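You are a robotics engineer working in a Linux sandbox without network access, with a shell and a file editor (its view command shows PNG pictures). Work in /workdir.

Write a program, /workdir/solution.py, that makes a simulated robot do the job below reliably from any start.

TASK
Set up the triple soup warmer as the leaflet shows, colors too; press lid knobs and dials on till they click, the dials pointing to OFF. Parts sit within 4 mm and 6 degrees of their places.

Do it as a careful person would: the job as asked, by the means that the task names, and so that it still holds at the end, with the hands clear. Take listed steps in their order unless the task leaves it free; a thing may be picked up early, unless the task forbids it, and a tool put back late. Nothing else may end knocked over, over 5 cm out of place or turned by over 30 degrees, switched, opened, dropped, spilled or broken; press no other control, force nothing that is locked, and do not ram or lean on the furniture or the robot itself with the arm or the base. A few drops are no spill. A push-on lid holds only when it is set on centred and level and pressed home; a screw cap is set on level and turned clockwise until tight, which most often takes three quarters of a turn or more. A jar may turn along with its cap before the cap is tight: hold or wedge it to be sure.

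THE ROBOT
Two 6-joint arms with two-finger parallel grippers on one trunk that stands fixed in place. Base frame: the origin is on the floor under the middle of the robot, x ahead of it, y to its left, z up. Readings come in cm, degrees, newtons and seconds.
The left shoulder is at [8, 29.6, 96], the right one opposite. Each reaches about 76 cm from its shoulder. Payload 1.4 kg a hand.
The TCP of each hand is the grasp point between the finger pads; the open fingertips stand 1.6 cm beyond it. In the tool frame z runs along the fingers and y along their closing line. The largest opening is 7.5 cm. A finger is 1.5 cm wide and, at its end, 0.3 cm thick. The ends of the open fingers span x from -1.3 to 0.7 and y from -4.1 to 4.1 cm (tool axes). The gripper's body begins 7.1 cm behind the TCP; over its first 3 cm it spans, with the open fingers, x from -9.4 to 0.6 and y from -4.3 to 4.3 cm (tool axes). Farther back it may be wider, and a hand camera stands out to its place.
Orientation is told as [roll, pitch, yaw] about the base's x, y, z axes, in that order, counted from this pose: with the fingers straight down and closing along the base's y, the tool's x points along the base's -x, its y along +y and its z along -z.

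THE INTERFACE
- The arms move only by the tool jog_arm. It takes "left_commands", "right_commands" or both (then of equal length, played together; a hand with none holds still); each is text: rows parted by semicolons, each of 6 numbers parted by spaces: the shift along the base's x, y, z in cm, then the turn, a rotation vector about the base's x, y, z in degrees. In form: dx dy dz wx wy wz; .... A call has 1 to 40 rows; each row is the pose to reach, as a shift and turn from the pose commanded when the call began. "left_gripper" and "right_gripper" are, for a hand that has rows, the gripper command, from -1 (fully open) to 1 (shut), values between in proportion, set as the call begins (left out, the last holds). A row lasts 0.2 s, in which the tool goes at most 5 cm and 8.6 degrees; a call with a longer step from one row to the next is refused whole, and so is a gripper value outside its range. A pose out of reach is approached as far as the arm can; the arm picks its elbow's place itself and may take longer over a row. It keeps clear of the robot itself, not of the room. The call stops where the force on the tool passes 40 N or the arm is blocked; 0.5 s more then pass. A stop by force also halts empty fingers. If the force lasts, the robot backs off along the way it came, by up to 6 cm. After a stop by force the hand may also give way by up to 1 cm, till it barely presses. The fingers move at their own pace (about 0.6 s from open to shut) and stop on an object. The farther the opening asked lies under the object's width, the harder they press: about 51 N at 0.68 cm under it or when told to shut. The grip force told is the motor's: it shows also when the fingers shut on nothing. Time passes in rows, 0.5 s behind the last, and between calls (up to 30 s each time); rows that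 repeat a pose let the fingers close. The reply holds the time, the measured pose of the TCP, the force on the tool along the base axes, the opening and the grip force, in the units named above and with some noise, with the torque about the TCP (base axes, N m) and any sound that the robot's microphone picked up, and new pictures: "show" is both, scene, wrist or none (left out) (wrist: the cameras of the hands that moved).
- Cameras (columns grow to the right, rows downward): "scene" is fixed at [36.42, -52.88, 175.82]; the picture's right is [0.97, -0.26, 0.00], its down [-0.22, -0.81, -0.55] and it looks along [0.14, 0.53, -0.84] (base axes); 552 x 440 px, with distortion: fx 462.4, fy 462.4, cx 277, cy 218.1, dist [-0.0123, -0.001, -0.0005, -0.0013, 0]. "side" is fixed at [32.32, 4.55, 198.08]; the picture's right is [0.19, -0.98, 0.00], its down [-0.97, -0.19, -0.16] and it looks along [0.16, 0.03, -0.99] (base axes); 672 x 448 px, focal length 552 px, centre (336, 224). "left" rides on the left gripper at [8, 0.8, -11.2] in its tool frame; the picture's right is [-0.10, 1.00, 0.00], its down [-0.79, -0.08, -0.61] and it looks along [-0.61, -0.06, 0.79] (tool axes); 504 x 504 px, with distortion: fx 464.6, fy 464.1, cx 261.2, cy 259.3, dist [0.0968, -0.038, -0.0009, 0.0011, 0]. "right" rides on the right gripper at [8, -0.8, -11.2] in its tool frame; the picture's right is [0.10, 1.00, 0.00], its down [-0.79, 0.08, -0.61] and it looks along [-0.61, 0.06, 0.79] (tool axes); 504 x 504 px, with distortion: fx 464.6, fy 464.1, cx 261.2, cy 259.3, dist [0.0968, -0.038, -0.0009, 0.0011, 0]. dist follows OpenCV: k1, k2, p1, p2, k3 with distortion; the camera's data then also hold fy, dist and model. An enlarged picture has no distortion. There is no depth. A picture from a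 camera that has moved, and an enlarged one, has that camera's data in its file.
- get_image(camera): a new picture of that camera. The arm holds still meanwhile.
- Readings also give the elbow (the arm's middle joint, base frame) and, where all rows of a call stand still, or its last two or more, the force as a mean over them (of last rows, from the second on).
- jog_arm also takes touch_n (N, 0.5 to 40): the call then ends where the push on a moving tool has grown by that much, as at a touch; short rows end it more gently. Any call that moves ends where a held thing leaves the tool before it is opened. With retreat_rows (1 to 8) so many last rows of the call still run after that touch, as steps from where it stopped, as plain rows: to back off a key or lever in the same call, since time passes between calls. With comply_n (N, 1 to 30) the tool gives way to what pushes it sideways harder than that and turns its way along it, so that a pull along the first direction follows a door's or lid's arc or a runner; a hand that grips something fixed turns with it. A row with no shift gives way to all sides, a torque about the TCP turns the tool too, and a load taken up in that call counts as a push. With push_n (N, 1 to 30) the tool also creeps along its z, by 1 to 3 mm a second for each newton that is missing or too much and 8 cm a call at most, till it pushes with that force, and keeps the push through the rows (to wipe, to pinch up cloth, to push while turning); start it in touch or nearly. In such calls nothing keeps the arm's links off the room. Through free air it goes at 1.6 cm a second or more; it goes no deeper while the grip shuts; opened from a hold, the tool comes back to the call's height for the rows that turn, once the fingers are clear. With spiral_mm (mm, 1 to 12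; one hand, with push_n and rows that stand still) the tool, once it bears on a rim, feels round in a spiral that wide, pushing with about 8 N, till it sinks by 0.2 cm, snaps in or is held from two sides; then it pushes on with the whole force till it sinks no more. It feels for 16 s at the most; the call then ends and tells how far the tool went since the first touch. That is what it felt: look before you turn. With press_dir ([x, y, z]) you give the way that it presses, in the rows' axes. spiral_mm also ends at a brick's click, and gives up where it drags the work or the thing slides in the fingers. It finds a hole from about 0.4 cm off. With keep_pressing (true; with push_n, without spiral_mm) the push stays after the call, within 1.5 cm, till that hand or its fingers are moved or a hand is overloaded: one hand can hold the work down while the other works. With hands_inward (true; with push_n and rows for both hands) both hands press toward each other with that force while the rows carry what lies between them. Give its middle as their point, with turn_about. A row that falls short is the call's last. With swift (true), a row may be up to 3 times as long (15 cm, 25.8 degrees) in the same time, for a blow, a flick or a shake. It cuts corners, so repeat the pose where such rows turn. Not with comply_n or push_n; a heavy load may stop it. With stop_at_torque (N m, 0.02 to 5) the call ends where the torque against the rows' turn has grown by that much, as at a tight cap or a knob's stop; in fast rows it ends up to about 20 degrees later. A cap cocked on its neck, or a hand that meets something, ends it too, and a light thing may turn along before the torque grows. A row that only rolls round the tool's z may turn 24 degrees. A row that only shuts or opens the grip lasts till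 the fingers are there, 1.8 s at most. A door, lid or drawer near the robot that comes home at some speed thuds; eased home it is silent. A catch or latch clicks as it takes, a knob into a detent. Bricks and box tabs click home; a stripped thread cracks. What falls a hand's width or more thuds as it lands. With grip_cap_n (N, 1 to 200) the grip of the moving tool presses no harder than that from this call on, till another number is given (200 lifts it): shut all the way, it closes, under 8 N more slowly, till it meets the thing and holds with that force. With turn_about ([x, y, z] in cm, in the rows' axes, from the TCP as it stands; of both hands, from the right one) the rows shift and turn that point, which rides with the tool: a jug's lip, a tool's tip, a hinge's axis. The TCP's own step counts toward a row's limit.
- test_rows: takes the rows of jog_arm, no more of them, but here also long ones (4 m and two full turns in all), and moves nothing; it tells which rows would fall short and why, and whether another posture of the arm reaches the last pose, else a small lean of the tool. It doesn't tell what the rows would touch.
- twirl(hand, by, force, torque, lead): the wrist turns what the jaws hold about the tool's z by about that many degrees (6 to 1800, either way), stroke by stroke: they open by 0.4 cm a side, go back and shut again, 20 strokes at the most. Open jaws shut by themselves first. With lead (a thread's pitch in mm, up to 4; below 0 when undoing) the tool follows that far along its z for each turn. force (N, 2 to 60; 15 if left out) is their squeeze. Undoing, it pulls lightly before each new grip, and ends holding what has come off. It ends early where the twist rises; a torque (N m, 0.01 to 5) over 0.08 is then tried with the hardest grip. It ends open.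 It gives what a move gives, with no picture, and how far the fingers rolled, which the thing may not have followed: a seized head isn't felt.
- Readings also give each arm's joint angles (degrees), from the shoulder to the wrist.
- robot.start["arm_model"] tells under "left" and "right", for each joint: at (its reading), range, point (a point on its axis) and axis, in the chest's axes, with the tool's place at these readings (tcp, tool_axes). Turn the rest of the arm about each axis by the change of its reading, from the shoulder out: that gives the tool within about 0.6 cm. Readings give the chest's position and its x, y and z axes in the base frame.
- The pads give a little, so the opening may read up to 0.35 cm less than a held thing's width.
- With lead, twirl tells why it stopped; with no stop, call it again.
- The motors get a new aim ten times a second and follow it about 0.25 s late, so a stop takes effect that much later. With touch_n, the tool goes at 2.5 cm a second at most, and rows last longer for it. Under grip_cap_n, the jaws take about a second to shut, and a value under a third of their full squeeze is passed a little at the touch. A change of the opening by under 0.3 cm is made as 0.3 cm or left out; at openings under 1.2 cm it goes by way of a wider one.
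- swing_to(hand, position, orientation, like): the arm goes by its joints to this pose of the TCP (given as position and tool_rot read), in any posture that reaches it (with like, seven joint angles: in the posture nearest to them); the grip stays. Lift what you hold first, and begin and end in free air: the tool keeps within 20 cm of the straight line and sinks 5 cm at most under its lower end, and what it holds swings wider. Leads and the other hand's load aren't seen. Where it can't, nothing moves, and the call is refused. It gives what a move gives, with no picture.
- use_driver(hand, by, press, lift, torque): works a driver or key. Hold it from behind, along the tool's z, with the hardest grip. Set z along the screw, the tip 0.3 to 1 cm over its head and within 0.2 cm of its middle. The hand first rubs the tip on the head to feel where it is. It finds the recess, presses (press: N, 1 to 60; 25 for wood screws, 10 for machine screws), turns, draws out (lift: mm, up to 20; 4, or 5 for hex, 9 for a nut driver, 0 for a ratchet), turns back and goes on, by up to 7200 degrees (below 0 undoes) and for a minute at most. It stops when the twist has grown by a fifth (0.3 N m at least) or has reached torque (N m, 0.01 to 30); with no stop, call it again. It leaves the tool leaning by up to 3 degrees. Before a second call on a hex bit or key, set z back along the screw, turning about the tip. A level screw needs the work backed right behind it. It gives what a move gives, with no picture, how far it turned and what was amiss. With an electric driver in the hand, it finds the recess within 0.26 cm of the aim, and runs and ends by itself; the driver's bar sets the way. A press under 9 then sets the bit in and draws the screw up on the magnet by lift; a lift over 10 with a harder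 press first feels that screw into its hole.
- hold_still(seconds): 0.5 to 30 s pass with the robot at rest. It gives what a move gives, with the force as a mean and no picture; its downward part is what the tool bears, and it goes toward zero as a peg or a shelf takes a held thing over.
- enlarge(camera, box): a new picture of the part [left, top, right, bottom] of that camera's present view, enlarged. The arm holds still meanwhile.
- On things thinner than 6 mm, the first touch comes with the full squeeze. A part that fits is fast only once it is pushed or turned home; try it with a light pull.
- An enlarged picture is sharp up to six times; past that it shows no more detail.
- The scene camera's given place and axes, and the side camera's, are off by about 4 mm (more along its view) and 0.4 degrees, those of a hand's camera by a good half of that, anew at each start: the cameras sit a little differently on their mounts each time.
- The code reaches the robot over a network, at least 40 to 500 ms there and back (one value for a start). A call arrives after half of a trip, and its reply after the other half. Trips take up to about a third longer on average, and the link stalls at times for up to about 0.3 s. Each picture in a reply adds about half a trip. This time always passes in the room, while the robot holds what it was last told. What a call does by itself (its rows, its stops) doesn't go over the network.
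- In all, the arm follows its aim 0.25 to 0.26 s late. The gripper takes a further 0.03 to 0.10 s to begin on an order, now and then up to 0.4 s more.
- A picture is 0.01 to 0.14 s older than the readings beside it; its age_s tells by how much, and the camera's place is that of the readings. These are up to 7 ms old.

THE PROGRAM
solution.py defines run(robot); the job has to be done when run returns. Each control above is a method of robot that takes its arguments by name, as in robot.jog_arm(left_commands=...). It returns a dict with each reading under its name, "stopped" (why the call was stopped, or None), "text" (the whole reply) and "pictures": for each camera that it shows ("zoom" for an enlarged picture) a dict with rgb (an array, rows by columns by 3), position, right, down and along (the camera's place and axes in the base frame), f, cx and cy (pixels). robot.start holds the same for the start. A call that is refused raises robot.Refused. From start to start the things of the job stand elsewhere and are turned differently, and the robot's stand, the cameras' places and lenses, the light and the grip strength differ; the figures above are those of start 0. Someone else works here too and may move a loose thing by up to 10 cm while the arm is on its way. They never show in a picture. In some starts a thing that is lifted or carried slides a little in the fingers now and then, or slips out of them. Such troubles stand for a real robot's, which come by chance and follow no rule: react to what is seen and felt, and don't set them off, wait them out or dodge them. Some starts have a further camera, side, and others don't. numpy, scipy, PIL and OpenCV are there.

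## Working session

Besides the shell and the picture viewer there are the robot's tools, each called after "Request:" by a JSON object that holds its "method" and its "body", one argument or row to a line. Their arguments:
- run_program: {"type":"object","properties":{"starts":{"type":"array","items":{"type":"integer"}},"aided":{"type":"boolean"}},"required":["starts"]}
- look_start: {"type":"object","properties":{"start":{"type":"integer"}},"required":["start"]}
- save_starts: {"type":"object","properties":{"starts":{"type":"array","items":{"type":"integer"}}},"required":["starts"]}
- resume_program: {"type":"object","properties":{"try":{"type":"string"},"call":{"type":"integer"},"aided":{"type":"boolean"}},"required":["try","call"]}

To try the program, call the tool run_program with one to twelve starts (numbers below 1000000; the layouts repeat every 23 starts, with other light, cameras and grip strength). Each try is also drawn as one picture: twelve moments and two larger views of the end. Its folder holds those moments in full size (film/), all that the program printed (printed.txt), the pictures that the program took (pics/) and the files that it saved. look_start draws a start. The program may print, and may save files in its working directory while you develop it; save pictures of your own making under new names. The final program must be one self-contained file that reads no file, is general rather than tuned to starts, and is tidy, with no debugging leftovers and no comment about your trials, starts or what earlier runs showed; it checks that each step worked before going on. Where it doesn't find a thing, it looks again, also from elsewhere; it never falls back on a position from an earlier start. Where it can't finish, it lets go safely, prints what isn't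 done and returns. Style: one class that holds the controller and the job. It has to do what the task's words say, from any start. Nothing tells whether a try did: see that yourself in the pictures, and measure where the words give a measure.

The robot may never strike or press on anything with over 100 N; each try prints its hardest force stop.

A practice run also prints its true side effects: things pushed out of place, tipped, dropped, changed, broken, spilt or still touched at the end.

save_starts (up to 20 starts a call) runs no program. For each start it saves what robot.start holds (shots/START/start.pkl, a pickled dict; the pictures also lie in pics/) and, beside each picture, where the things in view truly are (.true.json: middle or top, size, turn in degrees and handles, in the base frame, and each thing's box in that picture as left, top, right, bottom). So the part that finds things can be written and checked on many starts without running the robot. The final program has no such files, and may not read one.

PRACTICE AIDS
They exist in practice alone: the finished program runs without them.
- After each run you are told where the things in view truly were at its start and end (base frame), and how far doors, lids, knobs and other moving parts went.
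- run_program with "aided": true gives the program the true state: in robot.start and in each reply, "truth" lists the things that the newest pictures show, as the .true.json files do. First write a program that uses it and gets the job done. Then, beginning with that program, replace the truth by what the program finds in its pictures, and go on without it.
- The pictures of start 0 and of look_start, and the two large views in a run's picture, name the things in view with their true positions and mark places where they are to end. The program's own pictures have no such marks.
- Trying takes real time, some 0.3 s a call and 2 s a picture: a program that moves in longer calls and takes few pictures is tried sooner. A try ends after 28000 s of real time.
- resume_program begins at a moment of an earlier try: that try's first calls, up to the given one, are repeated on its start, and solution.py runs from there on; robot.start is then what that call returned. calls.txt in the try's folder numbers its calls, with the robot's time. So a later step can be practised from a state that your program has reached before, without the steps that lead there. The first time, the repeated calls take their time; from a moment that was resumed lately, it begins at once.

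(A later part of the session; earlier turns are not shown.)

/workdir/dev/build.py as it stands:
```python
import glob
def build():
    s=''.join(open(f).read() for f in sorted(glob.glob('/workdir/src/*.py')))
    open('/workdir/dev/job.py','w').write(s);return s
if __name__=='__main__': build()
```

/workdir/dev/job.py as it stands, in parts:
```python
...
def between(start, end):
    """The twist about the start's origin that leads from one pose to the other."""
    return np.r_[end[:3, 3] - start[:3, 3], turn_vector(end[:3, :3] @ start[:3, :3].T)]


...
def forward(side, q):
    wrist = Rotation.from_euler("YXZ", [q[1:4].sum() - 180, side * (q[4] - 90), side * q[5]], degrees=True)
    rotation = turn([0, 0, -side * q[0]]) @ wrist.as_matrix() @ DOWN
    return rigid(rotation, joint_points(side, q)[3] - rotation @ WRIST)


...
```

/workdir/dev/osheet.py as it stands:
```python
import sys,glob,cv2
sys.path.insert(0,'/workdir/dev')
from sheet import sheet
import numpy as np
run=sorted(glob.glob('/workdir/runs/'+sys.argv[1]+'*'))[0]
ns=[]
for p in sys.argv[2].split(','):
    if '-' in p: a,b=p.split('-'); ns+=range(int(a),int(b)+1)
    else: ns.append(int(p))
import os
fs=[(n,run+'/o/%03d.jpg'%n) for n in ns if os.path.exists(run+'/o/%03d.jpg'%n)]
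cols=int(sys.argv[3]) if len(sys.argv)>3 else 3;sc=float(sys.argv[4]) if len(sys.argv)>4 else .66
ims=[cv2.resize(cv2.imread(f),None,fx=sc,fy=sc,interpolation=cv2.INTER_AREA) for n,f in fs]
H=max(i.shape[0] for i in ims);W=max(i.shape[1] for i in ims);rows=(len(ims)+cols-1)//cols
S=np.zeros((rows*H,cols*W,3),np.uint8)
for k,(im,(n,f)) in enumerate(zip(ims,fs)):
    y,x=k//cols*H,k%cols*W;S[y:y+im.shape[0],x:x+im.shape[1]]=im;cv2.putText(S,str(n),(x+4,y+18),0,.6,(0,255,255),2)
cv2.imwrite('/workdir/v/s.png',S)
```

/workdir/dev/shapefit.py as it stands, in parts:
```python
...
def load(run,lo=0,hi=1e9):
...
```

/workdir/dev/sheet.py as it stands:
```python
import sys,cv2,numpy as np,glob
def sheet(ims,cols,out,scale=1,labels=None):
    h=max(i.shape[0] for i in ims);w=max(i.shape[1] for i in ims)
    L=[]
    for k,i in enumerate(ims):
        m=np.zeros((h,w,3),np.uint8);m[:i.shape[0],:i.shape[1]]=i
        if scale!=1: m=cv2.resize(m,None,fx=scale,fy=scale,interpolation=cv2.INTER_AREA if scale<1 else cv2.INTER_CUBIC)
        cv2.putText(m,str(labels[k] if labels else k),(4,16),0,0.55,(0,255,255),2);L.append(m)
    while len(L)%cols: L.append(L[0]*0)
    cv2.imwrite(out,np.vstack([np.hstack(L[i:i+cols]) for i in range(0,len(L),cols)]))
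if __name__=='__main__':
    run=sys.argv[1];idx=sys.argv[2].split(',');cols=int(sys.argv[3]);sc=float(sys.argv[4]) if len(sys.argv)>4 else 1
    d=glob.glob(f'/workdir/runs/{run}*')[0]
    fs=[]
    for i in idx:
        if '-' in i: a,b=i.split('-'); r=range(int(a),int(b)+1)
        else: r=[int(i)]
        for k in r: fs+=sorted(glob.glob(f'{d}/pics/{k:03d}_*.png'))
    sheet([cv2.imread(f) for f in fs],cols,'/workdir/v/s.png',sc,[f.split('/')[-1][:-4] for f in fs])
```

Request:
{"method": "resume_program", "body": {
  "try": "015_start0",
  "call": 277
}}

```text
start 0: the program ran to its end; ended at 755 s after 160 calls; force stops 0; side effects: none; picture: runs/016_start0/film.png
truly, at the start (base frame, cm): warmer base middle [64.3, 18.0, 77.6], turned -90.0 degrees; small cream crock middle [63.9, 49.6, 78.4], turned -88.0 degrees; small crock lid middle [63.7, -13.2, 76.8], turned -90.0 degrees; lid rest middle [46.1, 35.9, 78.9], turned -88.0 degrees; potato soup marker middle [47.0, 0.9, 76.7], turned -88.0 degrees; small red crock middle [49.1, 62.8, 78.4], turned -88.0 degrees; small crock lid middle [49.3, -26.8, 76.8], turned -90.0 degrees; lid rest middle [46.3, 28.9, 78.9], turned -88.0 degrees; chili soup marker middle [46.6, 14.9, 76.7], turned -88.0 degrees; small green crock middle [63.5, 63.2, 78.4], turned -88.0 degrees; small crock lid middle [63.7, -26.8, 76.8], turned -90.0 degrees; lid rest middle [46.5, 21.9, 78.9], turned -88.0 degrees; pea soup marker middle [46.8, 7.9, 76.7], turned -88.0 degrees; steel spoon cup middle [49.5, 49.3, 78.8], turned -88.0 degrees; black lid knob middle [52.0, -9.0, 76.0], turned -90.0 degrees; white heat dial middle [46.0, -9.0, 75.7], turned -65.0 degrees
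truly, at the end (base frame, cm): warmer base middle [64.3, 18.0, 77.6], turned -90.0 degrees; small cream crock middle [64.6, 31.5, 79.2], turned -110.0 degrees; small crock lid middle [44.4, -8.5, 76.6], turned -75.0 degrees; lid rest middle [46.1, 35.9, 78.9], turned -89.0 degrees; potato soup marker middle [55.1, 34.7, 79.5], turned -90.0 degrees; small red crock middle [64.7, 18.0, 79.2], turned -131.0 degrees; small crock lid middle [64.5, 4.5, 84.1], turned -74.0 degrees; lid rest middle [75.9, 31.5, 74.9], turned -84.0 degrees; chili soup marker middle [55.1, 21.2, 79.5], turned -90.0 degrees; small green crock middle [64.6, 4.5, 79.2], turned -136.0 degrees; small crock lid middle [63.7, -26.8, 76.8], turned -90.0 degrees; lid rest middle [71.8, 18.0, 83.1], turned -90.0 degrees; pea soup marker middle [55.1, 7.7, 79.5], turned -90.0 degrees; steel spoon cup middle [73.7, 11.3, 80.5], turned -113.0 degrees; black lid knob middle [52.0, -9.0, 76.0], turned -90.0 degrees; white heat dial middle [55.2, 14.6, 78.5], turned -90.0 degrees
  -0.21  0.06 -0.14 -0.08 -0.46] -> [ 0.1  -0.21  0.06 -0.14 -0.08 -0.46]
413 t713   see right li66 kn86 kn90 | knob [-4.50 1.40 0.80 | -0.1 -0.4 0.6] sd[0.1  0.1  0.01]
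414 t715   steer 1 [ 0.17  0.16 -0.14  0.15 -0.45  0.04] -> [ 0.01  0.05 -0.12 -0.02 -0.31 -0.09]
415 t716   grip 0 -> 2.7
417 t718   see right li78 kn79 wa89 cr68 kn94 | knob [1.26 0.01 2.02 | 9.1 -130.1 -4.7] sd[0.12 0.04 0.06] inhand [1.26 0.01 2.02 | 9.1 -130.1 -4.7]
418 t718   see left li69 kn73 kn70 ra56 kn89 | knob [1.28 -0.00 1.95 | 9.1 -130.1 -4.7] sd[0.1  0.04 0.06] inhand [1.28 -0.00 1.95 | 9.1 -130.1 -4.7]
420 t726   see right re61 cr91 cu84 wa70 cr77 li70 kn90 | knob [0.04 -0.32 6.63 | -0.2 -0.6 7.6] sd[0.08 0.03 0.04] inhand [1.27 0.00 1.95 | 9.2 -130.3 -4.7]
421 t726   see left cr84 wa80 cr97 cu65 li81 kn81 | knob [-0.04 -0.35 6.67 | -0.2 -0.7 7.8] sd[0.04 0.03 0.02] inhand [1.28 0.00 1.92 | 9.2 -130.4 -4.6]
423 t729   see right re56 cr92 wa64 cr88 cu76 li79 kn86 | knob [0.04 -0.24 4.53 | -0.1 0.2 7.9] sd[0.04 0.03 0.03] inhand [1.28 -0.00 1.92 | 9.2 -130.6 -4.6]
424 t729   see left cr88 wa85 cr94 cu56 ma90 li80 kn88 | knob [0.03 -0.25 4.54 | -0.1 0.2 8.0] sd[0.03 0.02 0.02] inhand [1.28 -0.00 1.91 | 9.2 -130.6 -4.6]
428 t736   steer 4 [-0.09  0.23 -0.06  0.23 -0.14  0.04] -> [ 0.02  0.02 -0.08  0.18  0.   -0.11]
428 t736   lower from [-0.02 -0.02  1.13]
429 t738   lower True off [-0.02 -0.08  0.15 -0.19 -0.03  0.02] F [2.8 1.8 1.1]
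429 t738   lower from [-0.02 -0.08  0.45]
430 t739   lower True off [ 0.01  0.02 -0.12 -0.01 -0.02  0.01] F [-1.5 -2.3  1.3]
    TEXT 431 heard: snap
    TEXT 431 stops so far: 1
    TEXT 431 stopped in row 9 (right hand): the arm was blocked; the commanded pose is now the measured one
431 t742   push [ -0.  -0. -18.] 2 F [-5.6 -3.7 -1. ] off [ 0.01  0.02 -0.07]
    TEXT 432 stops so far: 1
432 t743   push [-0. -0. -1.] 1 F [ 0.  -0.1  1.2] off [-0.03  0.01  0.15]
    TEXT 433 stops so far: 1
433 t744   grip 4.4 -> 4.38
    TEXT 434 stops so far: 1
435 t746   see right re54 cr92 wa70 cr88 cu33! li79 kn78 | knob [-0.09 -0.04 2.88 | 0.1 -1.2 8.0] sd[0.11 0.04 0.05]
436 t746   see left cr96 wa84 cr89 cu63 ma84 li81 kn78 | knob [-0.01 -0.03 2.84 | -0.5 -0.9 8.4] sd[0.03 0.03 0.02]
436 t746 SEATED knob [-0.03 -0.02 0.00 | -0.1 -0.2 8.2]
    TEXT 437 stops so far: 1
437 t755 END real 489 cpu 60 joint offsets [array([ 0.06,  1.26, -0.02,  0.3 ,  0.08,  5.81]), array([ 0.19,  1.18, -1.65,  4.77,  1.22, -1.01])]
warmer [64.25 17.85 73.99 | -0.0 -0.0 0.0]
```

```bash
cd /workdir; grep -v "  see \|steer\|stops so far" runs/016*/printed.txt | cut -c1-170
```

```text
277 t477 CHECKPOINT crock real 0 cpu 1
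277 t477 PICK cream crock [63.52 49.67 74.81 | 0.1 -0.2 1.3] left cost 1.5 tilt 32 az 25->8 drop 0.1 to [62.92 36.45 83.19] final
286 t498   grip 0 -> 1.17
302 t519   lower from [-0.04  0.21  0.91]
303 t521   lower True off [-0.06  0.13  0.13  0.43  0.31  0.01] F [ 3.8  0.5 -2.2]
303 t521   lower from [-0.06  0.13  4.98]
304 t524   lower True off [-0.07  0.09  0.22  0.3   0.14  0.01] F [ 0.3 -0.9 -1.8]
305 t525   grip 2.6 -> 2.55
309 t526 SEATED cream crock [-0.02 0.03 0.02 | -0.1 -0.0 -16.3]
309 t526 CHECKPOINT crock real 88 cpu 11
309 t526 PICK red crock [48.71 62.81 74.81 | -0.0 0.0 2.2] left cost 1.6 tilt 32 az 42->0 drop 0.1 to [63.67 23.01 83.19] final
316 t542   grip 0 -> 1.17
330 t565   lower from [0.05 0.03 0.86]
331 t567   lower True off [-0.24  0.02 -0.26  0.31  0.66 -0.25] F [ 3.5  0.4 -2.4]
331 t567   lower from [-0.24  0.02  4.59]
332 t570   lower True off [-0.01  0.01  0.28  0.16  0.16 -0.12] F [ 1.2  0.1 -2.7]
333 t571   grip 2.6 -> 2.58
337 t572 SEATED red crock [0.05 -0.02 0.02 | -0.0 0.1 -39.7]
337 t572 CHECKPOINT crock real 173 cpu 21
337 t572 PICK green crock [63.16 63.18 74.77 | 0.1 0.0 1.9] left cost 2.0 tilt 44 az 26->-24 drop 0.1 to [61.55 -0.14 83.09] final
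344 t587   grip 0 -> 1.23
359 t612   lower from [ 0.05 -0.03  0.98]
360 t614   lower True off [-0.17  0.03 -0.21 -0.31  0.65  0.07] F [ 3.2 -1.2 -2.5]
360 t614   lower from [-0.17  0.03  4.64]
361 t617   lower True off [-0.12  0.01 -0.08 -0.27  0.58  0.04] F [ 1.2  0.8 -2.5]
362 t618   grip 2.6 -> 2.61
366 t620 SEATED green crock [-0.10 0.02 0.03 | -0.1 0.1 -47.8]
366 t620 CHECKPOINT lid real 261 cpu 30
366 t620 PICK lid [48.94 -27.02 74.80 | -0.2 -0.1 0.1] left cost 2.7 tilt 59 az -40->-24 drop 0.1 to [63.46  4.61 85.4 ] final
373 t638   grip 0 -> 1.68
386 t657   lower from [0.02 0.04 1.39]
387 t659   lower True off [ 0.06  0.04  0.11  0.07 -0.24  0.17] F [ 0.2  0.3 -1.3]
388 t660   grip 3.8 -> 3.78
392 t662 SEATED lid [0.02 0.02 0.03 | -0.1 -0.0 64.1]
392 t662 CHECKPOINT lid real 340 cpu 42
392 t662 PICK lid [63.33 -13.40 74.78 | 0.0 -0.2 0.7] right cost 0.1 tilt 26 az 17->32 drop 0.1 to [43.84 -9.07 78.47] RELAY
399 t688   grip 0 -> 1.68
405 t698   lower from [ 0.38 -0.03  2.29]
406 t701   lower True off [-0.09 -0.11  0.04 -0.19  0.11 -0.12] F [ 0.3 -0.2  0.5]
407 t702   grip 3.8 -> 3.78
lid: I can't find the lid
lid: I can't find the lid
lid: I can't find the lid
lid: I can't find the lid
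lid: I can't find the lid
lid: I can't find the lid
lid: I can't find the lid
409 t704 CHECKPOINT lid real 401 cpu 50
lid: I can't find the lid
lid: I can't find the lid
lid: I can't find the lid
lid: I can't find the lid
lid: I can't find the lid
lid: I can't find the lid
lid: I can't find the lid
lid: I can't find the lid
409 t704 CHECKPOINT knob real 401 cpu 51
409 t704 PICK knob [51.66 -18.84 74.81 | -0.2 -0.4 0.7] right cost 1.9 tilt 50 az 9->32 drop 0.1 to [63.6   3.93 87.18] final
415 t716   grip 0 -> 2.7
428 t736   lower from [-0.02 -0.02  1.13]
429 t738   lower True off [-0.02 -0.08  0.15 -0.19 -0.03  0.02] F [2.8 1.8 1.1]
429 t738   lower from [-0.02 -0.08  0.45]
430 t739   lower True off [ 0.01  0.02 -0.12 -0.01 -0.02  0.01] F [-1.5 -2.3  1.3]
    TEXT 431 heard: snap
    TEXT 431 stopped in row 9 (right hand): the arm was blocked; the commanded pose is now the measured one
431 t742   push [ -0.  -0. -18.] 2 F [-5.6 -3.7 -1. ] off [ 0.01  0.02 -0.07]
432 t743   push [-0. -0. -1.] 1 F [ 0.  -0.1  1.2] off [-0.03  0.01  0.15]
433 t744   grip 4.4 -> 4.38
436 t746 SEATED knob [-0.03 -0.02 0.00 | -0.1 -0.2 8.2]
437 t755 END real 489 cpu 60 joint offsets [array([ 0.06,  1.26, -0.02,  0.3 ,  0.08,  5.81]), array([ 0.19,  1.18, -1.65,  4.77,  1.22, -1.01])]
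warmer [64.25 17.85 73.99 | -0.0 -0.0 0.0]
```

View /workdir/runs/016_start0/film.png

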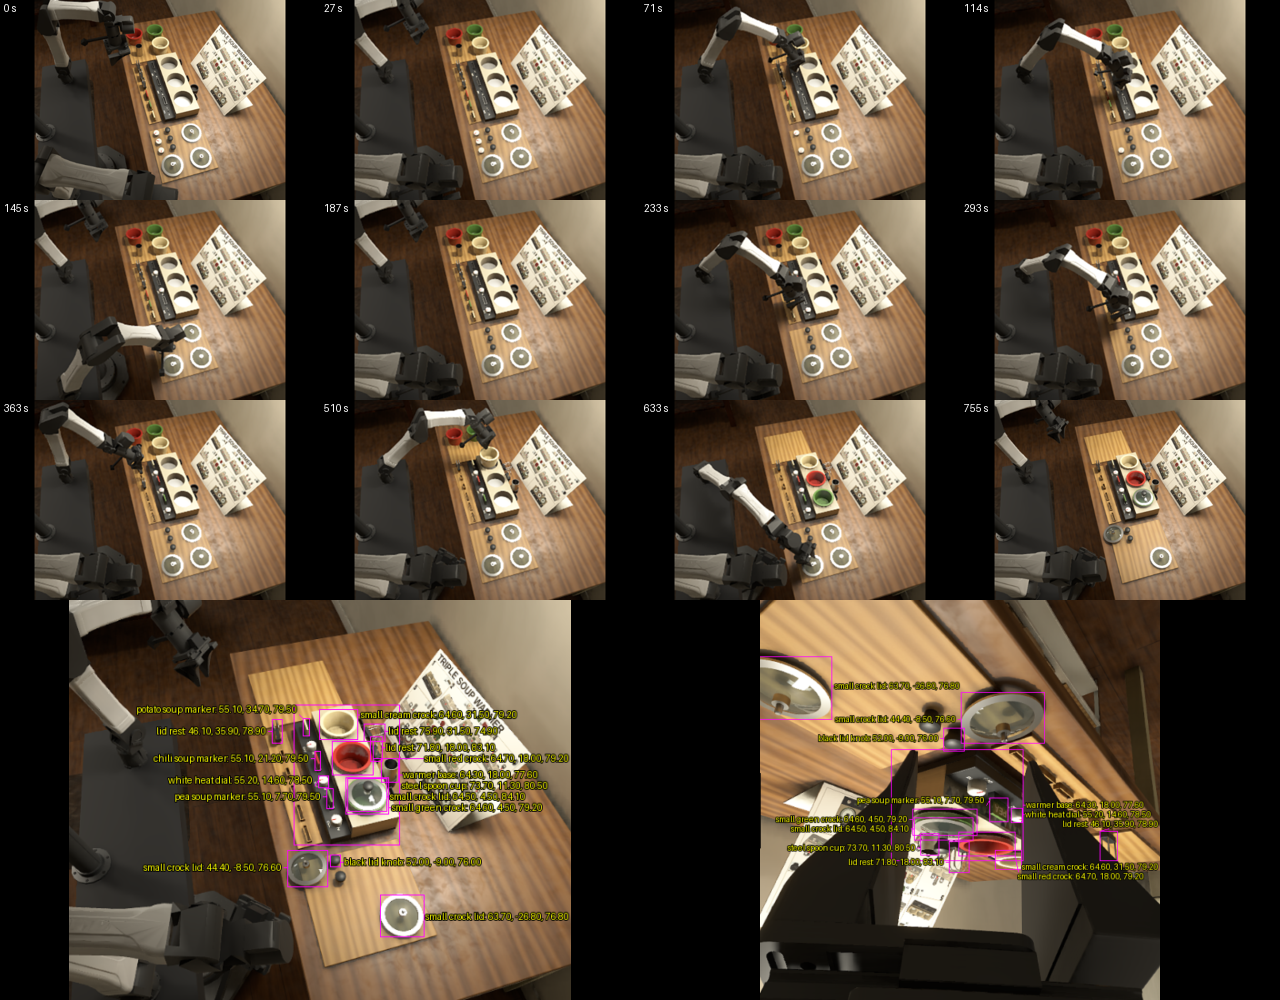

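```bash
cd /workdir; cat > /tmp/a.py <<'E'
import sys,pickle,glob;sys.path.insert(0,'dev')
from job import *
np.set_printoptions(precision=2,suppress=True,linewidth=200)
for f in sorted(glob.glob('runs/0*/moves.pkl')):
  for m in pickle.load(open(f,'rb')):
    if m['who']=='push' and len(m['aims'])>3:
        T=forward(m['side'],m['q']);d=np.array([between(T,forward(m['side'],a)) for a in m['aims']])
        if np.linalg.norm(d[-1,:3])>5: print(f[5:8],m['n'],m['load'],'q',m['q'],'lead',m['aims'][-1]-m['q'],'dist',np.linalg.norm(d[:,:3],axis=1),'rot',np.linalg.norm(d[-1,3:]).round(1),'F',m['F'])
E
python3 /tmp/a.py; grep -h -B2 -A2 "blocked" runs/01[0-5]*/printed.txt | cut -c1-200; python3 dev/osheet.py 016 408,409,420,421,435,436 3 0.7
```

```text
009 42 dial q [ 2.01 42.14 90.23 22.08 87.46 -9.46] lead [-0.01  3.73  2.28  4.29  0.04  0.05] dist [1.97 4.07 6.15 6.15 6.15] rot 10.3 F [ 0.6  0.6 10.9]
009 43 dial q [ 2.06 42.51 90.31 22.34 87.4  -9.47] lead [-0.06  6.7   4.25  7.83  0.13  0.13] dist [ 7.48  9.24 10.97 10.97 10.97] rot 18.8 F [-1.4  0.3 19. ]
009 44 dial q [ 2.01 43.21 90.8  22.39 87.32 -9.51] lead [-0.01  9.33  5.83 11.6   0.22  0.26] dist [11.77 13.44 15.09 15.09 15.09] rot 26.8 F [-0.1  0.1 27.7]
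009 70 dial q [18.22 52.44 70.33 36.73 89.37 -9.73] lead [-0.04  3.82  1.95  3.46 -0.31 -0.16] dist [1.92 3.8  5.67 5.67 5.67] rot 9.2 F [0.5 0.1 8.3]
009 71 dial q [18.02 52.57 70.61 36.95 89.15 -9.86] lead [ 0.17  7.22  3.7   5.85 -0.4   0.11] dist [ 6.97  8.65 10.31 10.31 10.31] rot 16.8 F [-1.2  1.3 20.1]
009 72 dial q [18.13 53.4  71.03 37.05 89.07 -9.65] lead [ 0.06  9.92  5.32  8.36 -0.64  0.03] dist [10.93 12.55 14.14 14.14 14.14] rot 23.6 F [-1.3  1.1 26.9]
009 99 dial q [ 35.96  64.04  49.08  41.66 108.52  41.9 ] lead [-0.09  4.49  2.11  5.   -1.34 -0.29] dist [2.66 5.05 7.4  7.4  7.4 ] rot 11.8 F [-0.7 -0.7 10.6]
009 100 dial q [ 36.01  64.53  49.08  41.7  108.17  41.9 ] lead [-0.14  8.03  4.44  9.34 -2.3  -0.49] dist [ 9.16 11.36 13.52 13.52 13.52] rot 22.1 F [-1.1  0.8 18.7]
009 101 dial q [ 36.06  63.52  49.93  40.62 108.88  42.12] lead [-0.19 13.07  5.92 14.8  -4.33 -0.91] dist [16.35 18.42 20.44 20.44 20.44] rot 34.3 F [-4.9 -3.4  1.5]
010 42 dial q [ 2.01 42.14 90.23 22.08 87.46 -9.46] lead [-0.01  3.73  2.28  4.29  0.04  0.05] dist [1.97 4.07 6.15 6.15 6.15] rot 10.3 F [ 0.6  0.6 10.9]
010 43 dial q [ 2.06 42.51 90.31 22.34 87.4  -9.47] lead [-0.06  6.7   4.25  7.83  0.13  0.13] dist [ 7.48  9.24 10.97 10.97 10.97] rot 18.8 F [-1.4  0.3 19. ]
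010 44 dial q [ 2.01 43.21 90.8  22.39 87.32 -9.51] lead [-0.01  9.33  5.83 11.6   0.22  0.26] dist [11.77 13.44 15.09 15.09 15.09] rot 26.8 F [-0.1  0.1 27.7]
010 70 dial q [18.22 52.44 70.33 36.73 89.37 -9.73] lead [-0.04  3.82  1.95  3.46 -0.31 -0.16] dist [1.92 3.8  5.67 5.67 5.67] rot 9.2 F [0.5 0.1 8.3]
010 71 dial q [18.02 52.57 70.61 36.95 89.15 -9.86] lead [ 0.17  7.22  3.7   5.85 -0.4   0.11] dist [ 6.97  8.65 10.31 10.31 10.31] rot 16.8 F [-1.2  1.3 20.1]
010 72 dial q [18.13 53.4  71.03 37.05 89.07 -9.65] lead [ 0.06  9.92  5.32  8.36 -0.64  0.03] dist [10.93 12.55 14.14 14.14 14.14] rot 23.6 F [-1.3  1.1 26.9]
010 143 dial q [ 36.06  63.58  50.79  40.29 108.3   42.3 ] lead [-0.08  6.85  3.41  8.   -1.71 -0.26] dist [ 3.24  5.32  7.38  9.4  11.4  11.4  11.4 ] rot 18.4 F [ 2.2  2.2 17.8]
015 41 dial q [  2.04  42.39  91.59  20.98  87.16 -10.74] lead [-0.    5.52  3.32  6.42  0.17  0.09] dist [2.52 4.71 6.87 9.   9.   9.  ] rot 15.3 F [ 0.2  0.3 16.8]
015 65 dial q [ 17.46  46.94  82.61  24.24  87.37 -10.8 ] lead [0.11 5.91 3.63 6.63 0.11 0.28] dist [3.99 6.92 9.79 9.79 9.79] rot 16.2 F [ 0.4  0.3 16. ]
015 90 dial q [ 34.79  64.54  48.85  40.95 103.11  33.38] lead [-0.16  6.32  4.07  6.94 -1.06 -0.23] dist [ 2.69  5.51  8.29 11.01 11.01 11.01] rot 17.4 F [-0.6  0.3 15.3]
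016 41 dial q [  2.04  42.39  91.59  20.98  87.16 -10.74] lead [-0.    5.52  3.32  6.42  0.17  0.09] dist [2.52 4.71 6.87 9.   9.   9.  ] rot 15.3 F [ 0.2  0.3 16.8]
016 65 dial q [ 17.46  46.94  82.61  24.24  87.37 -10.8 ] lead [0.11 5.91 3.63 6.63 0.11 0.28] dist [3.99 6.92 9.79 9.79 9.79] rot 16.2 F [ 0.4  0.3 16. ]
016 90 dial q [ 34.79  64.54  48.85  40.95 103.11  33.38] lead [-0.16  6.32  4.07  6.94 -1.06 -0.23] dist [ 2.69  5.51  8.29 11.01 11.01 11.01] rot 17.4 F [-0.6  0.3 15.3]
016 431 knob q [30.4  62.86 44.61 18.59 87.81  0.88] lead [ 0.04  9.2   2.88 19.08  0.39 -0.1 ] dist [ 3.37  6.04  8.68 11.27 13.82 16.32 18.77 18.77 18.77] rot 31.2 F [-5.6 -3.7 -1. ]
```

View /workdir/v/s.png

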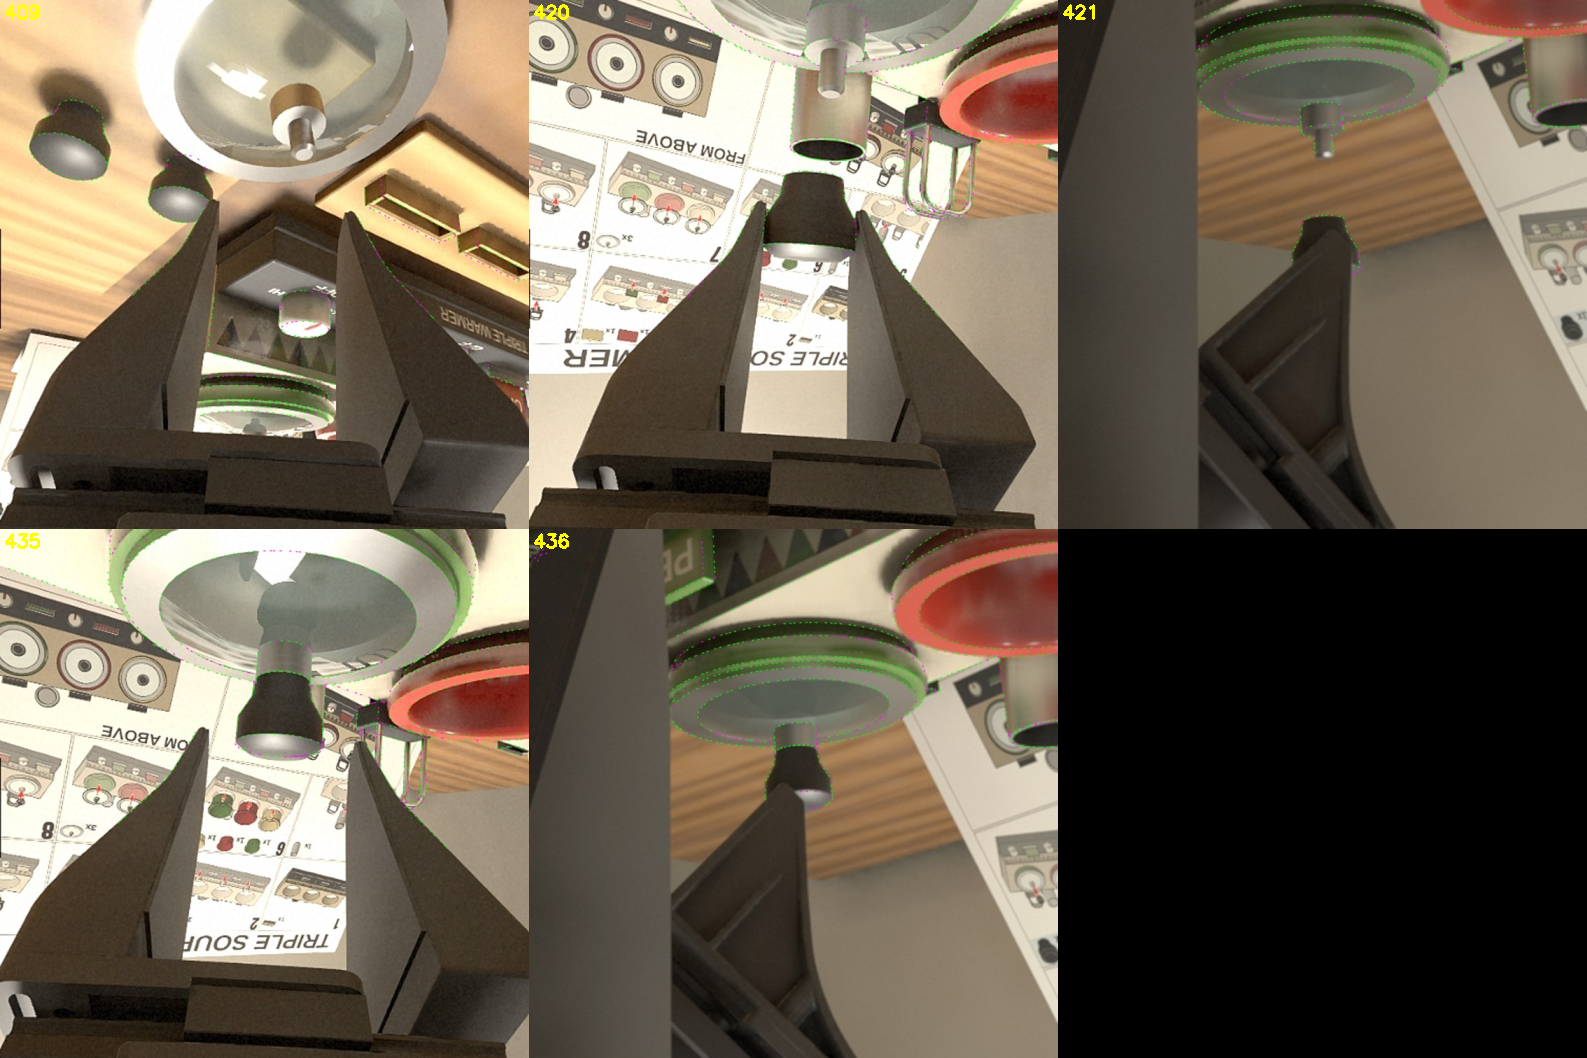

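```bash
cd /workdir; head -30 runs/016*/calls.txt | cut -c1-160; ls runs/016*/ | head -30; ls -la --time-style=full-iso runs/016*/o/*.jpg | awk '{print $7,$9}' | sed 's/runs.*o\///' | cut -c1-11,19- | head -60 | tr '\n' ' '; ps aux --sort=-%cpu | head -5 | cut -c1-200
```

```text
1 3.2 s jog_arm
2 5.2 s jog_arm
3 5.3 s get_image
4 7.3 s get_image
5 12.3 s jog_arm
6 12.3 s get_image
7 18.3 s jog_arm
8 22.3 s jog_arm
9 22.4 s get_image
10 27.3 s jog_arm
11 27.3 s enlarge
12 28.0 s enlarge
13 28.4 s enlarge
14 29.0 s enlarge
15 29.9 s enlarge
16 30.6 s enlarge
17 31.3 s enlarge
18 31.6 s enlarge
19 46.4 s jog_arm
20 47.4 s jog_arm
21 47.5 s get_image
22 50.1 s jog_arm
23 51.7 s jog_arm
24 51.7 s get_image
25 54.1 s jog_arm
26 55.5 s jog_arm
27 56.9 s jog_arm
28 58.3 s jog_arm
29 59.3 s jog_arm
30 60.9 s jog_arm
calls.txt
ck_277.pkl
ck_309.pkl
ck_337.pkl
ck_366.pkl
ck_392.pkl
ck_409.pkl
film
film.png
moves.pkl
o
pics
printed.txt
solution.py
09:00:55.32 280.jpg 09:00:58.59 282.jpg 09:01:12.76 288.jpg 09:01:15.78 289.jpg 09:01:27.16 291.jpg 09:01:29.74 292.jpg 09:01:36.31 294.jpg 09:01:39.00 295.jpg 09:01:41.75 296.jpg 09:01:44.35 297.jpg 09:02:12.73 307.jpg 09:02:15.37 308.jpg 09:02:17.91 309.jpg 09:02:29.67 311.jpg 09:02:36.47 314.jpg 09:02:45.42 318.jpg 09:02:48.72 319.jpg 09:03:10.83 322.jpg 09:03:13.27 323.jpg 09:03:18.65 325.jpg 09:03:21.75 326.jpg 09:03:24.77 327.jpg 09:03:27.45 328.jpg 09:03:47.90 335.jpg 09:03:50.60 336.jpg 09:03:53.14 337.jpg 09:04:03.48 339.jpg 09:04:08.08 341.jpg 09:04:17.60 346.jpg 09:04:20.67 347.jpg 09:04:45.28 350.jpg 09:04:47.77 351.jpg 09:04:53.20 353.jpg 09:04:55.82 354.jpg 09:04:58.54 355.jpg 09:05:01.08 356.jpg 09:05:24.91 364.jpg 09:05:27.52 365.jpg 09:05:30.06 366.jpg 09:05:45.07 368.jpg 09:05:51.94 371.jpg 09:06:01.51 375.jpg 09:06:04.83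 376.jpg 09:06:22.07 378.jpg 09:06:25.45 379.jpg 09:06:31.22 381.jpg 09:06:34.67 382.jpg 09:06:37.34 383.jpg 09:06:39.63 384.jpg 09:06:54.79 390.jpg 09:06:57.90 391.jpg 09:07:00.04 392.jpg 09:07:25.17 395.jpg 09:07:31.98 398.jpg 09:07:38.50 401.jpg 09:07:41.50 402.jpg 09:07:57.82 404.jpg 09:08:00.86 405.jpg 09:08:09.71 409.jpg 09:08:18.45 411.jpg USER       PID %CPU %MEM    VSZ   RSS TTY      STAT START   TIME COMMAND
root         1  0.1  0.2  62244 11420 ?        S<Ll 06:12   0:19 /process_api --firecracker-init --addr 0.0.0.0:2024 --max-ws-buffer-size 32768 --block-local-connections --log-vsock-port 5002 --contro
root      3300  0.1  0.0      0     0 ?        I    09:00   0:01 [kdamond.0]
root        43  0.0  0.0      0     0 ?        SN   06:12   0:04 [khugepaged]
```

```bash
cd /workdir
cat > /tmp/q.py <<'E'
import re,glob,collections,numpy as np
d=collections.defaultdict(list)
for f in glob.glob('runs/01[56]*/printed.txt'):
    for l in open(f):
        m=re.match(r'\d+ t\d+ +see (\w+) (.*?) \| (.*?) \[',l)
        if m and m.group(2).split():
            q=m.group(2).split()[-1]
            if q[:2]==m.group(3).split()[-1][:2]: d[q[:2],'hand' if m.group(1) in('left','right') else 'far','held' if 'inhand' in l else ''].append(int(q[2:].strip('!')))
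for k in sorted(d): print(k,len(d[k]),np.percentile(d[k],[0,10,50,90]))
E
python3 /tmp/q.py; cat dev/dbg.py; sed -n 1,40p dev/t_boards.py; ls shots/3; python3 -c "
import json;d=json.load(open('shots/3/pics/000_scene.true.json'));print(str(d)[:900])"
```

```text
('cr', 'far', '') 51 [66. 69. 82. 92.]
('cr', 'far', 'held') 105 [67. 72. 81. 86.]
('cr', 'hand', '') 84 [60.  78.  86.  91.7]
('cr', 'hand', 'held') 87 [51.  53.6 68.  78.4]
('cu', 'far', '') 1 [91. 91. 91. 91.]
('cu', 'far', 'held') 3 [70.  70.4 72.  77.6]
('cu', 'hand', '') 3 [74.  76.2 85.  91.4]
('cu', 'hand', 'held') 3 [76.  76.8 80.  88. ]
('di', 'far', '') 3 [76. 76. 76. 84.]
('di', 'far', 'held') 4 [36.  42.  56.5 64. ]
('di', 'hand', '') 9 [61.  61.8 72.  86.8]
('di', 'hand', 'held') 9 [57.  58.6 68.  73.4]
('kn', 'hand', '') 4 [77.  77.3 78.  86.4]
('kn', 'hand', 'held') 6 [81.  83.5 88.5 92. ]
('li', 'far', '') 1 [74. 74. 74. 74.]
('li', 'far', 'held') 6 [77.  78.  81.  93.5]
('li', 'hand', '') 7 [39.  41.4 79.  88.2]
('li', 'hand', 'held') 6 [40.  41.5 60.5 85. ]
('ma', 'far', '') 4 [47.  51.5 68.5 79.2]
('ma', 'far', 'held') 10 [29.  47.  57.5 69.1]
('ma', 'hand', '') 12 [78.  84.2 89.  94.7]
('ma', 'hand', 'held') 14 [69.  75.3 82.  89.1]
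('re', 'far', '') 2 [14.  18.4 36.  53.6]
('re', 'far', 'held') 6 [54.  56.5 60.5 62.5]
('re', 'hand', '') 6 [14.  29.  49.5 56. ]
('re', 'hand', 'held') 6 [36.  36.5 54.  59. ]
import numpy as np,cv2
from job import *
np.set_printoptions(precision=2,suppress=True,linewidth=200)
def overlay(J,view,things,sc=1,gamma=.75,spacing=6):
    im=(255*(np.clip(view.rgb[:,:,::-1],0,255)/255.)**gamma).astype(np.uint8)
    im=cv2.resize(im,None,fx=sc,fy=sc,interpolation=cv2.INTER_CUBIC)
    for t in things:
        P,D=J.visible_edges(view,t,spacing)
        if not len(P): continue
        uv,n,_=edge_motion(view.lens,P,D,P[0]);o,w=edges_across(view,uv,n,3);ok=((w>.15)&(np.abs(o)<1)).any(1)
        for u,nn,k in zip(uv,n,ok):
            tt=np.array([nn[1],-nn[0]])*1.3;a=((u+.5)*sc-.5-tt)*16;b=((u+.5)*sc-.5+tt)*16
            cv2.line(im,tuple(a.astype(int)),tuple(b.astype(int)),(0,255,0) if k else (255,0,255),1,cv2.LINE_AA,4)
    return im
import sys,pickle,json,time;sys.path.insert(0,'/workdir/dev')
import build;build.build()
from dbg import *
from sheet import sheet
ims=[]
for st in map(int,sys.argv[1].split(',')) if ',' in sys.argv[1] else range(int(sys.argv[1])):
    d=pickle.load(open(f'/workdir/shots/{st}/start.pkl','rb'));J=SoupWarmerJob(Record(start=d));t0=time.time()
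    cam=J.fixed[int(sys.argv[2])];v=digest(d['pictures'][cam.name]);v.camera=cam;v.rgb=d['pictures'][cam.name]['rgb'];out=[]
    for name,(kind,parts) in BOARDS.items():
        b=J.add_thing(name,kind,None,at(56,18,TABLE),[8,25,.01,.02,.02,8])
        g=[b]+[J.add_thing(k,k,b,at(x,y,TRAY),[.3,.3,.02,.3,.3,3]) for k,x,y in parts]
        v.blockers=[s for t in g for s in placed(t.shape.solids,J.world(t))]
        f=J.match(v,g,[.5,.5,.5,1,1,1],0)
        v.blockers=J.blockers(cam);f2=J.match(v,g,GROUP_SLACK)
        out.append('%s %s %.0f q%.2f/%.2f'%(name,b.pose[:2,3].round(1),heading(b.pose),f.quality,f2.quality if f2 else -9))
    print(st,' | '.join(out),'%.1fs'%(time.time()-t0));ims.append(overlay(J,v,J.things))
sheet(ims[:12],4,'/workdir/v/s.png',.85)
pics
start.pkl
{'time_s': 0.0, 'things': [{'name': 'warmer base', 'centre': [64.5, 19.5, 77.6], 'size': [43.0, 24.0, 7.2], 'yaw': -90.0, 'tilt': 0, 'foot_top_z': [74.0, 81.2], 'box': [262, 113, 366, 262]}, {'name': 'small cream crock', 'centre': [63.7, 50.6, 78.4], 'size': [11.4, 11.4, 7.2], 'yaw': -100.0, 'tilt': 0, 'foot_top_z': [74.8, 82.0], 'box': [278, 79, 317, 116]}, {'name': 'small crock lid', 'centre': [63.7, -13.2, 76.8], 'size': [10.4, 10.4, 4.0], 'yaw': -90.0, 'tilt': 0, 'foot_top_z': [74.8, 78.8], 'box': [309, 277, 356, 320]}, {'name': 'lid rest', 'centre': [47.1, 35.2, 78.9], 'size': [4.8, 1.8, 8.2], 'yaw': -94.0, 'tilt': 0, 'foot_top_z': [74.8, 83.0], 'box': [240, 125, 248, 150]}, {'name': 'potato soup marker', 'centre': [44.8, 0.3, 76.7], 'size': [4.6, 0.6, 3.8], 'yaw': -94.0, 'tilt': 0, 'foot_top_z': [74.8, 78.6], 'box': [242, 239, 246, 262]}, {'name': 'small red crock', 'centre': [51.9
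```

```bash
cd /workdir; grep "  see " runs/015*/printed.txt | awk '$1>=205 && $1<=251' | cut -c1-175; cat dev/osheet.py; python3 dev/osheet.py 015 232,235,238,239,243,244 3 0.75
```

```text
205 t347   see scene re57 re57 cu67 re60 di88 cr79 wa92 ma75 | cream marker [-9.38 16.70 3.62 | 0.2 -1.5 0.5] sd[0.07 0.06 0.06]
207 t354   see left re69 wa75 re48 ma77 ma72 di46 re58 | rest [-0.03 10.54 0.81 | -0.2 0.3 -0.0] sd[0.01 0.02 0.01]
209 t357   see left wa50 re55 re46 ra74 ma-4! di64 re44 | rest [-0.03 10.53 0.81 | -0.3 0.2 -0.0] sd[0.01 0.02 0.01]
213 t363   see left wa73 re73 re64 ma74 ma83 cr17! re37! | rest [4.96 -0.01 5.04 | 0.0 -133.2 -0.2] sd[0.13 0.1  0.07] inhand [4.96 -0.01 5.04 | 0.0 -133.2 -0.2]
214 t363   see scene re64 wa90 ma83 di90 ra63 ma82 re62 | rest [4.96 0.07 5.02 | -0.4 -133.2 0.5] sd[0.1  0.07 0.07] inhand [4.96 0.07 5.02 | -0.4 -133.2 0.5]
216 t372   see left re60 | rest [7.18 13.34 9.68 | 0.2 -0.5 -0.1] sd[0.18 0.16 0.16] inhand [4.96 0.08 5.05 | -0.1 -133.4 0.5]
217 t372   see scene cr76 wa95 re59 | rest [7.11 13.32 9.61 | 0.3 -0.1 0.1] sd[0.05 0.11 0.11] inhand [4.96 0.08 5.03 | -0.2 -133.2 0.6]
219 t375   see left re58 | rest [7.04 13.26 8.27 | -0.1 0.3 -0.2] sd[0.08 0.11 0.12] inhand [4.95 0.08 5.05 | -0.2 -133.3 0.5]
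220 t375   see scene cr68 wa96 re59 | rest [7.01 13.26 8.26 | -0.1 0.5 -0.2] sd[0.05 0.1  0.11] inhand [4.96 0.08 5.04 | -0.2 -133.2 0.5]
229 t389   see left wa100 re14! | rest [7.16 13.50 4.85 | 0.0 0.0 -0.2] sd[0.25 0.25 0.25]
230 t389   see scene cr69 wa99 re14! | rest [7.16 13.50 4.85 | 0.0 0.0 -0.2] sd[0.25 0.25 0.25]
232 t399   see left wa83 ma76 di76 di69 ma88 ma85 re53 | rest [-0.01 3.52 0.82 | -0.1 0.1 0.0] sd[0.01 0.02 0.01]
234 t401   see left wa46 ra44 ma85 di31! di55 ma87 re46 | rest [-0.01 3.52 0.82 | -0.2 0.1 0.0] sd[0.01 0.02 0.01]
238 t407   see left wa73 di81 di75 ma89 ma84 ma78 re36! | rest [5.04 -0.07 4.71 | 0.4 -130.5 -0.8] sd[0.13 0.1  0.07] inhand [5.04 -0.07 4.71 | 0.4 -130.5 -0.8]
239 t407   see scene wa89 ra-9! di87 di86 ma80 ma86 re63 | rest [5.02 0.00 4.71 | 0.2 -130.6 -0.5] sd[0.1  0.07 0.07] inhand [5.02 0.00 4.71 | 0.2 -130.6 -0.5]
241 t415   see left re56 | rest [7.24 -0.20 9.77 | -0.3 -0.3 0.3] sd[0.17 0.15 0.15] inhand [5.01 -0.04 4.72 | 0.0 -130.8 -1.1]
242 t415   see scene wa94 re54 | rest [7.14 -0.25 9.70 | -0.3 -0.0 0.2] sd[0.05 0.09 0.12] inhand [5.02 -0.04 4.71 | 0.1 -130.7 -1.1]
244 t418   see left wa68 re52 | rest [6.97 -0.14 7.90 | -0.4 0.1 -0.1] sd[0.08 0.04 0.06] inhand [4.99 -0.05 4.76 | 0.1 -130.9 -1.2]
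245 t418   see scene di95 wa93 re62 | rest [6.93 -0.13 7.92 | -0.5 0.3 -0.1] sd[0.03 0.03 0.04] inhand [5.00 -0.05 4.75 | 0.2 -130.8 -1.3]
250 t426   see left re54 | rest [7.12 -0.05 4.84 | 0.2 0.9 0.6] sd[0.13 0.12 0.11]
251 t426   see scene di95 wa95 re58 | rest [7.22 0.11 4.95 | 0.1 0.1 0.1] sd[0.05 0.07 0.09]
import sys,glob,cv2
sys.path.insert(0,'/workdir/dev')
from sheet import sheet
import numpy as np
run=sorted(glob.glob('/workdir/runs/'+sys.argv[1]+'*'))[0]
ns=[]
for p in sys.argv[2].split(','):
    if '-' in p: a,b=p.split('-'); ns+=range(int(a),int(b)+1)
    else: ns.append(int(p))
import os
fs=[(n,run+'/o/%03d.jpg'%n) for n in ns if os.path.exists(run+'/o/%03d.jpg'%n)]
cols=int(sys.argv[3]) if len(sys.argv)>3 else 3;sc=float(sys.argv[4]) if len(sys.argv)>4 else .66
ims=[cv2.resize(cv2.imread(f),None,fx=sc,fy=sc,interpolation=cv2.INTER_AREA) for n,f in fs]
H=max(i.shape[0] for i in ims);W=max(i.shape[1] for i in ims);rows=(len(ims)+cols-1)//cols
S=np.zeros((rows*H,cols*W,3),np.uint8)
for k,(im,(n,f)) in enumerate(zip(ims,fs)):
    y,x=k//cols*H,k%cols*W;S[y:y+im.shape[0],x:x+im.shape[1]]=im;cv2.putText(S,str(n),(x+4,y+18),0,.6,(0,255,255),2)
cv2.imwrite('/workdir/v/s.png',S)
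```

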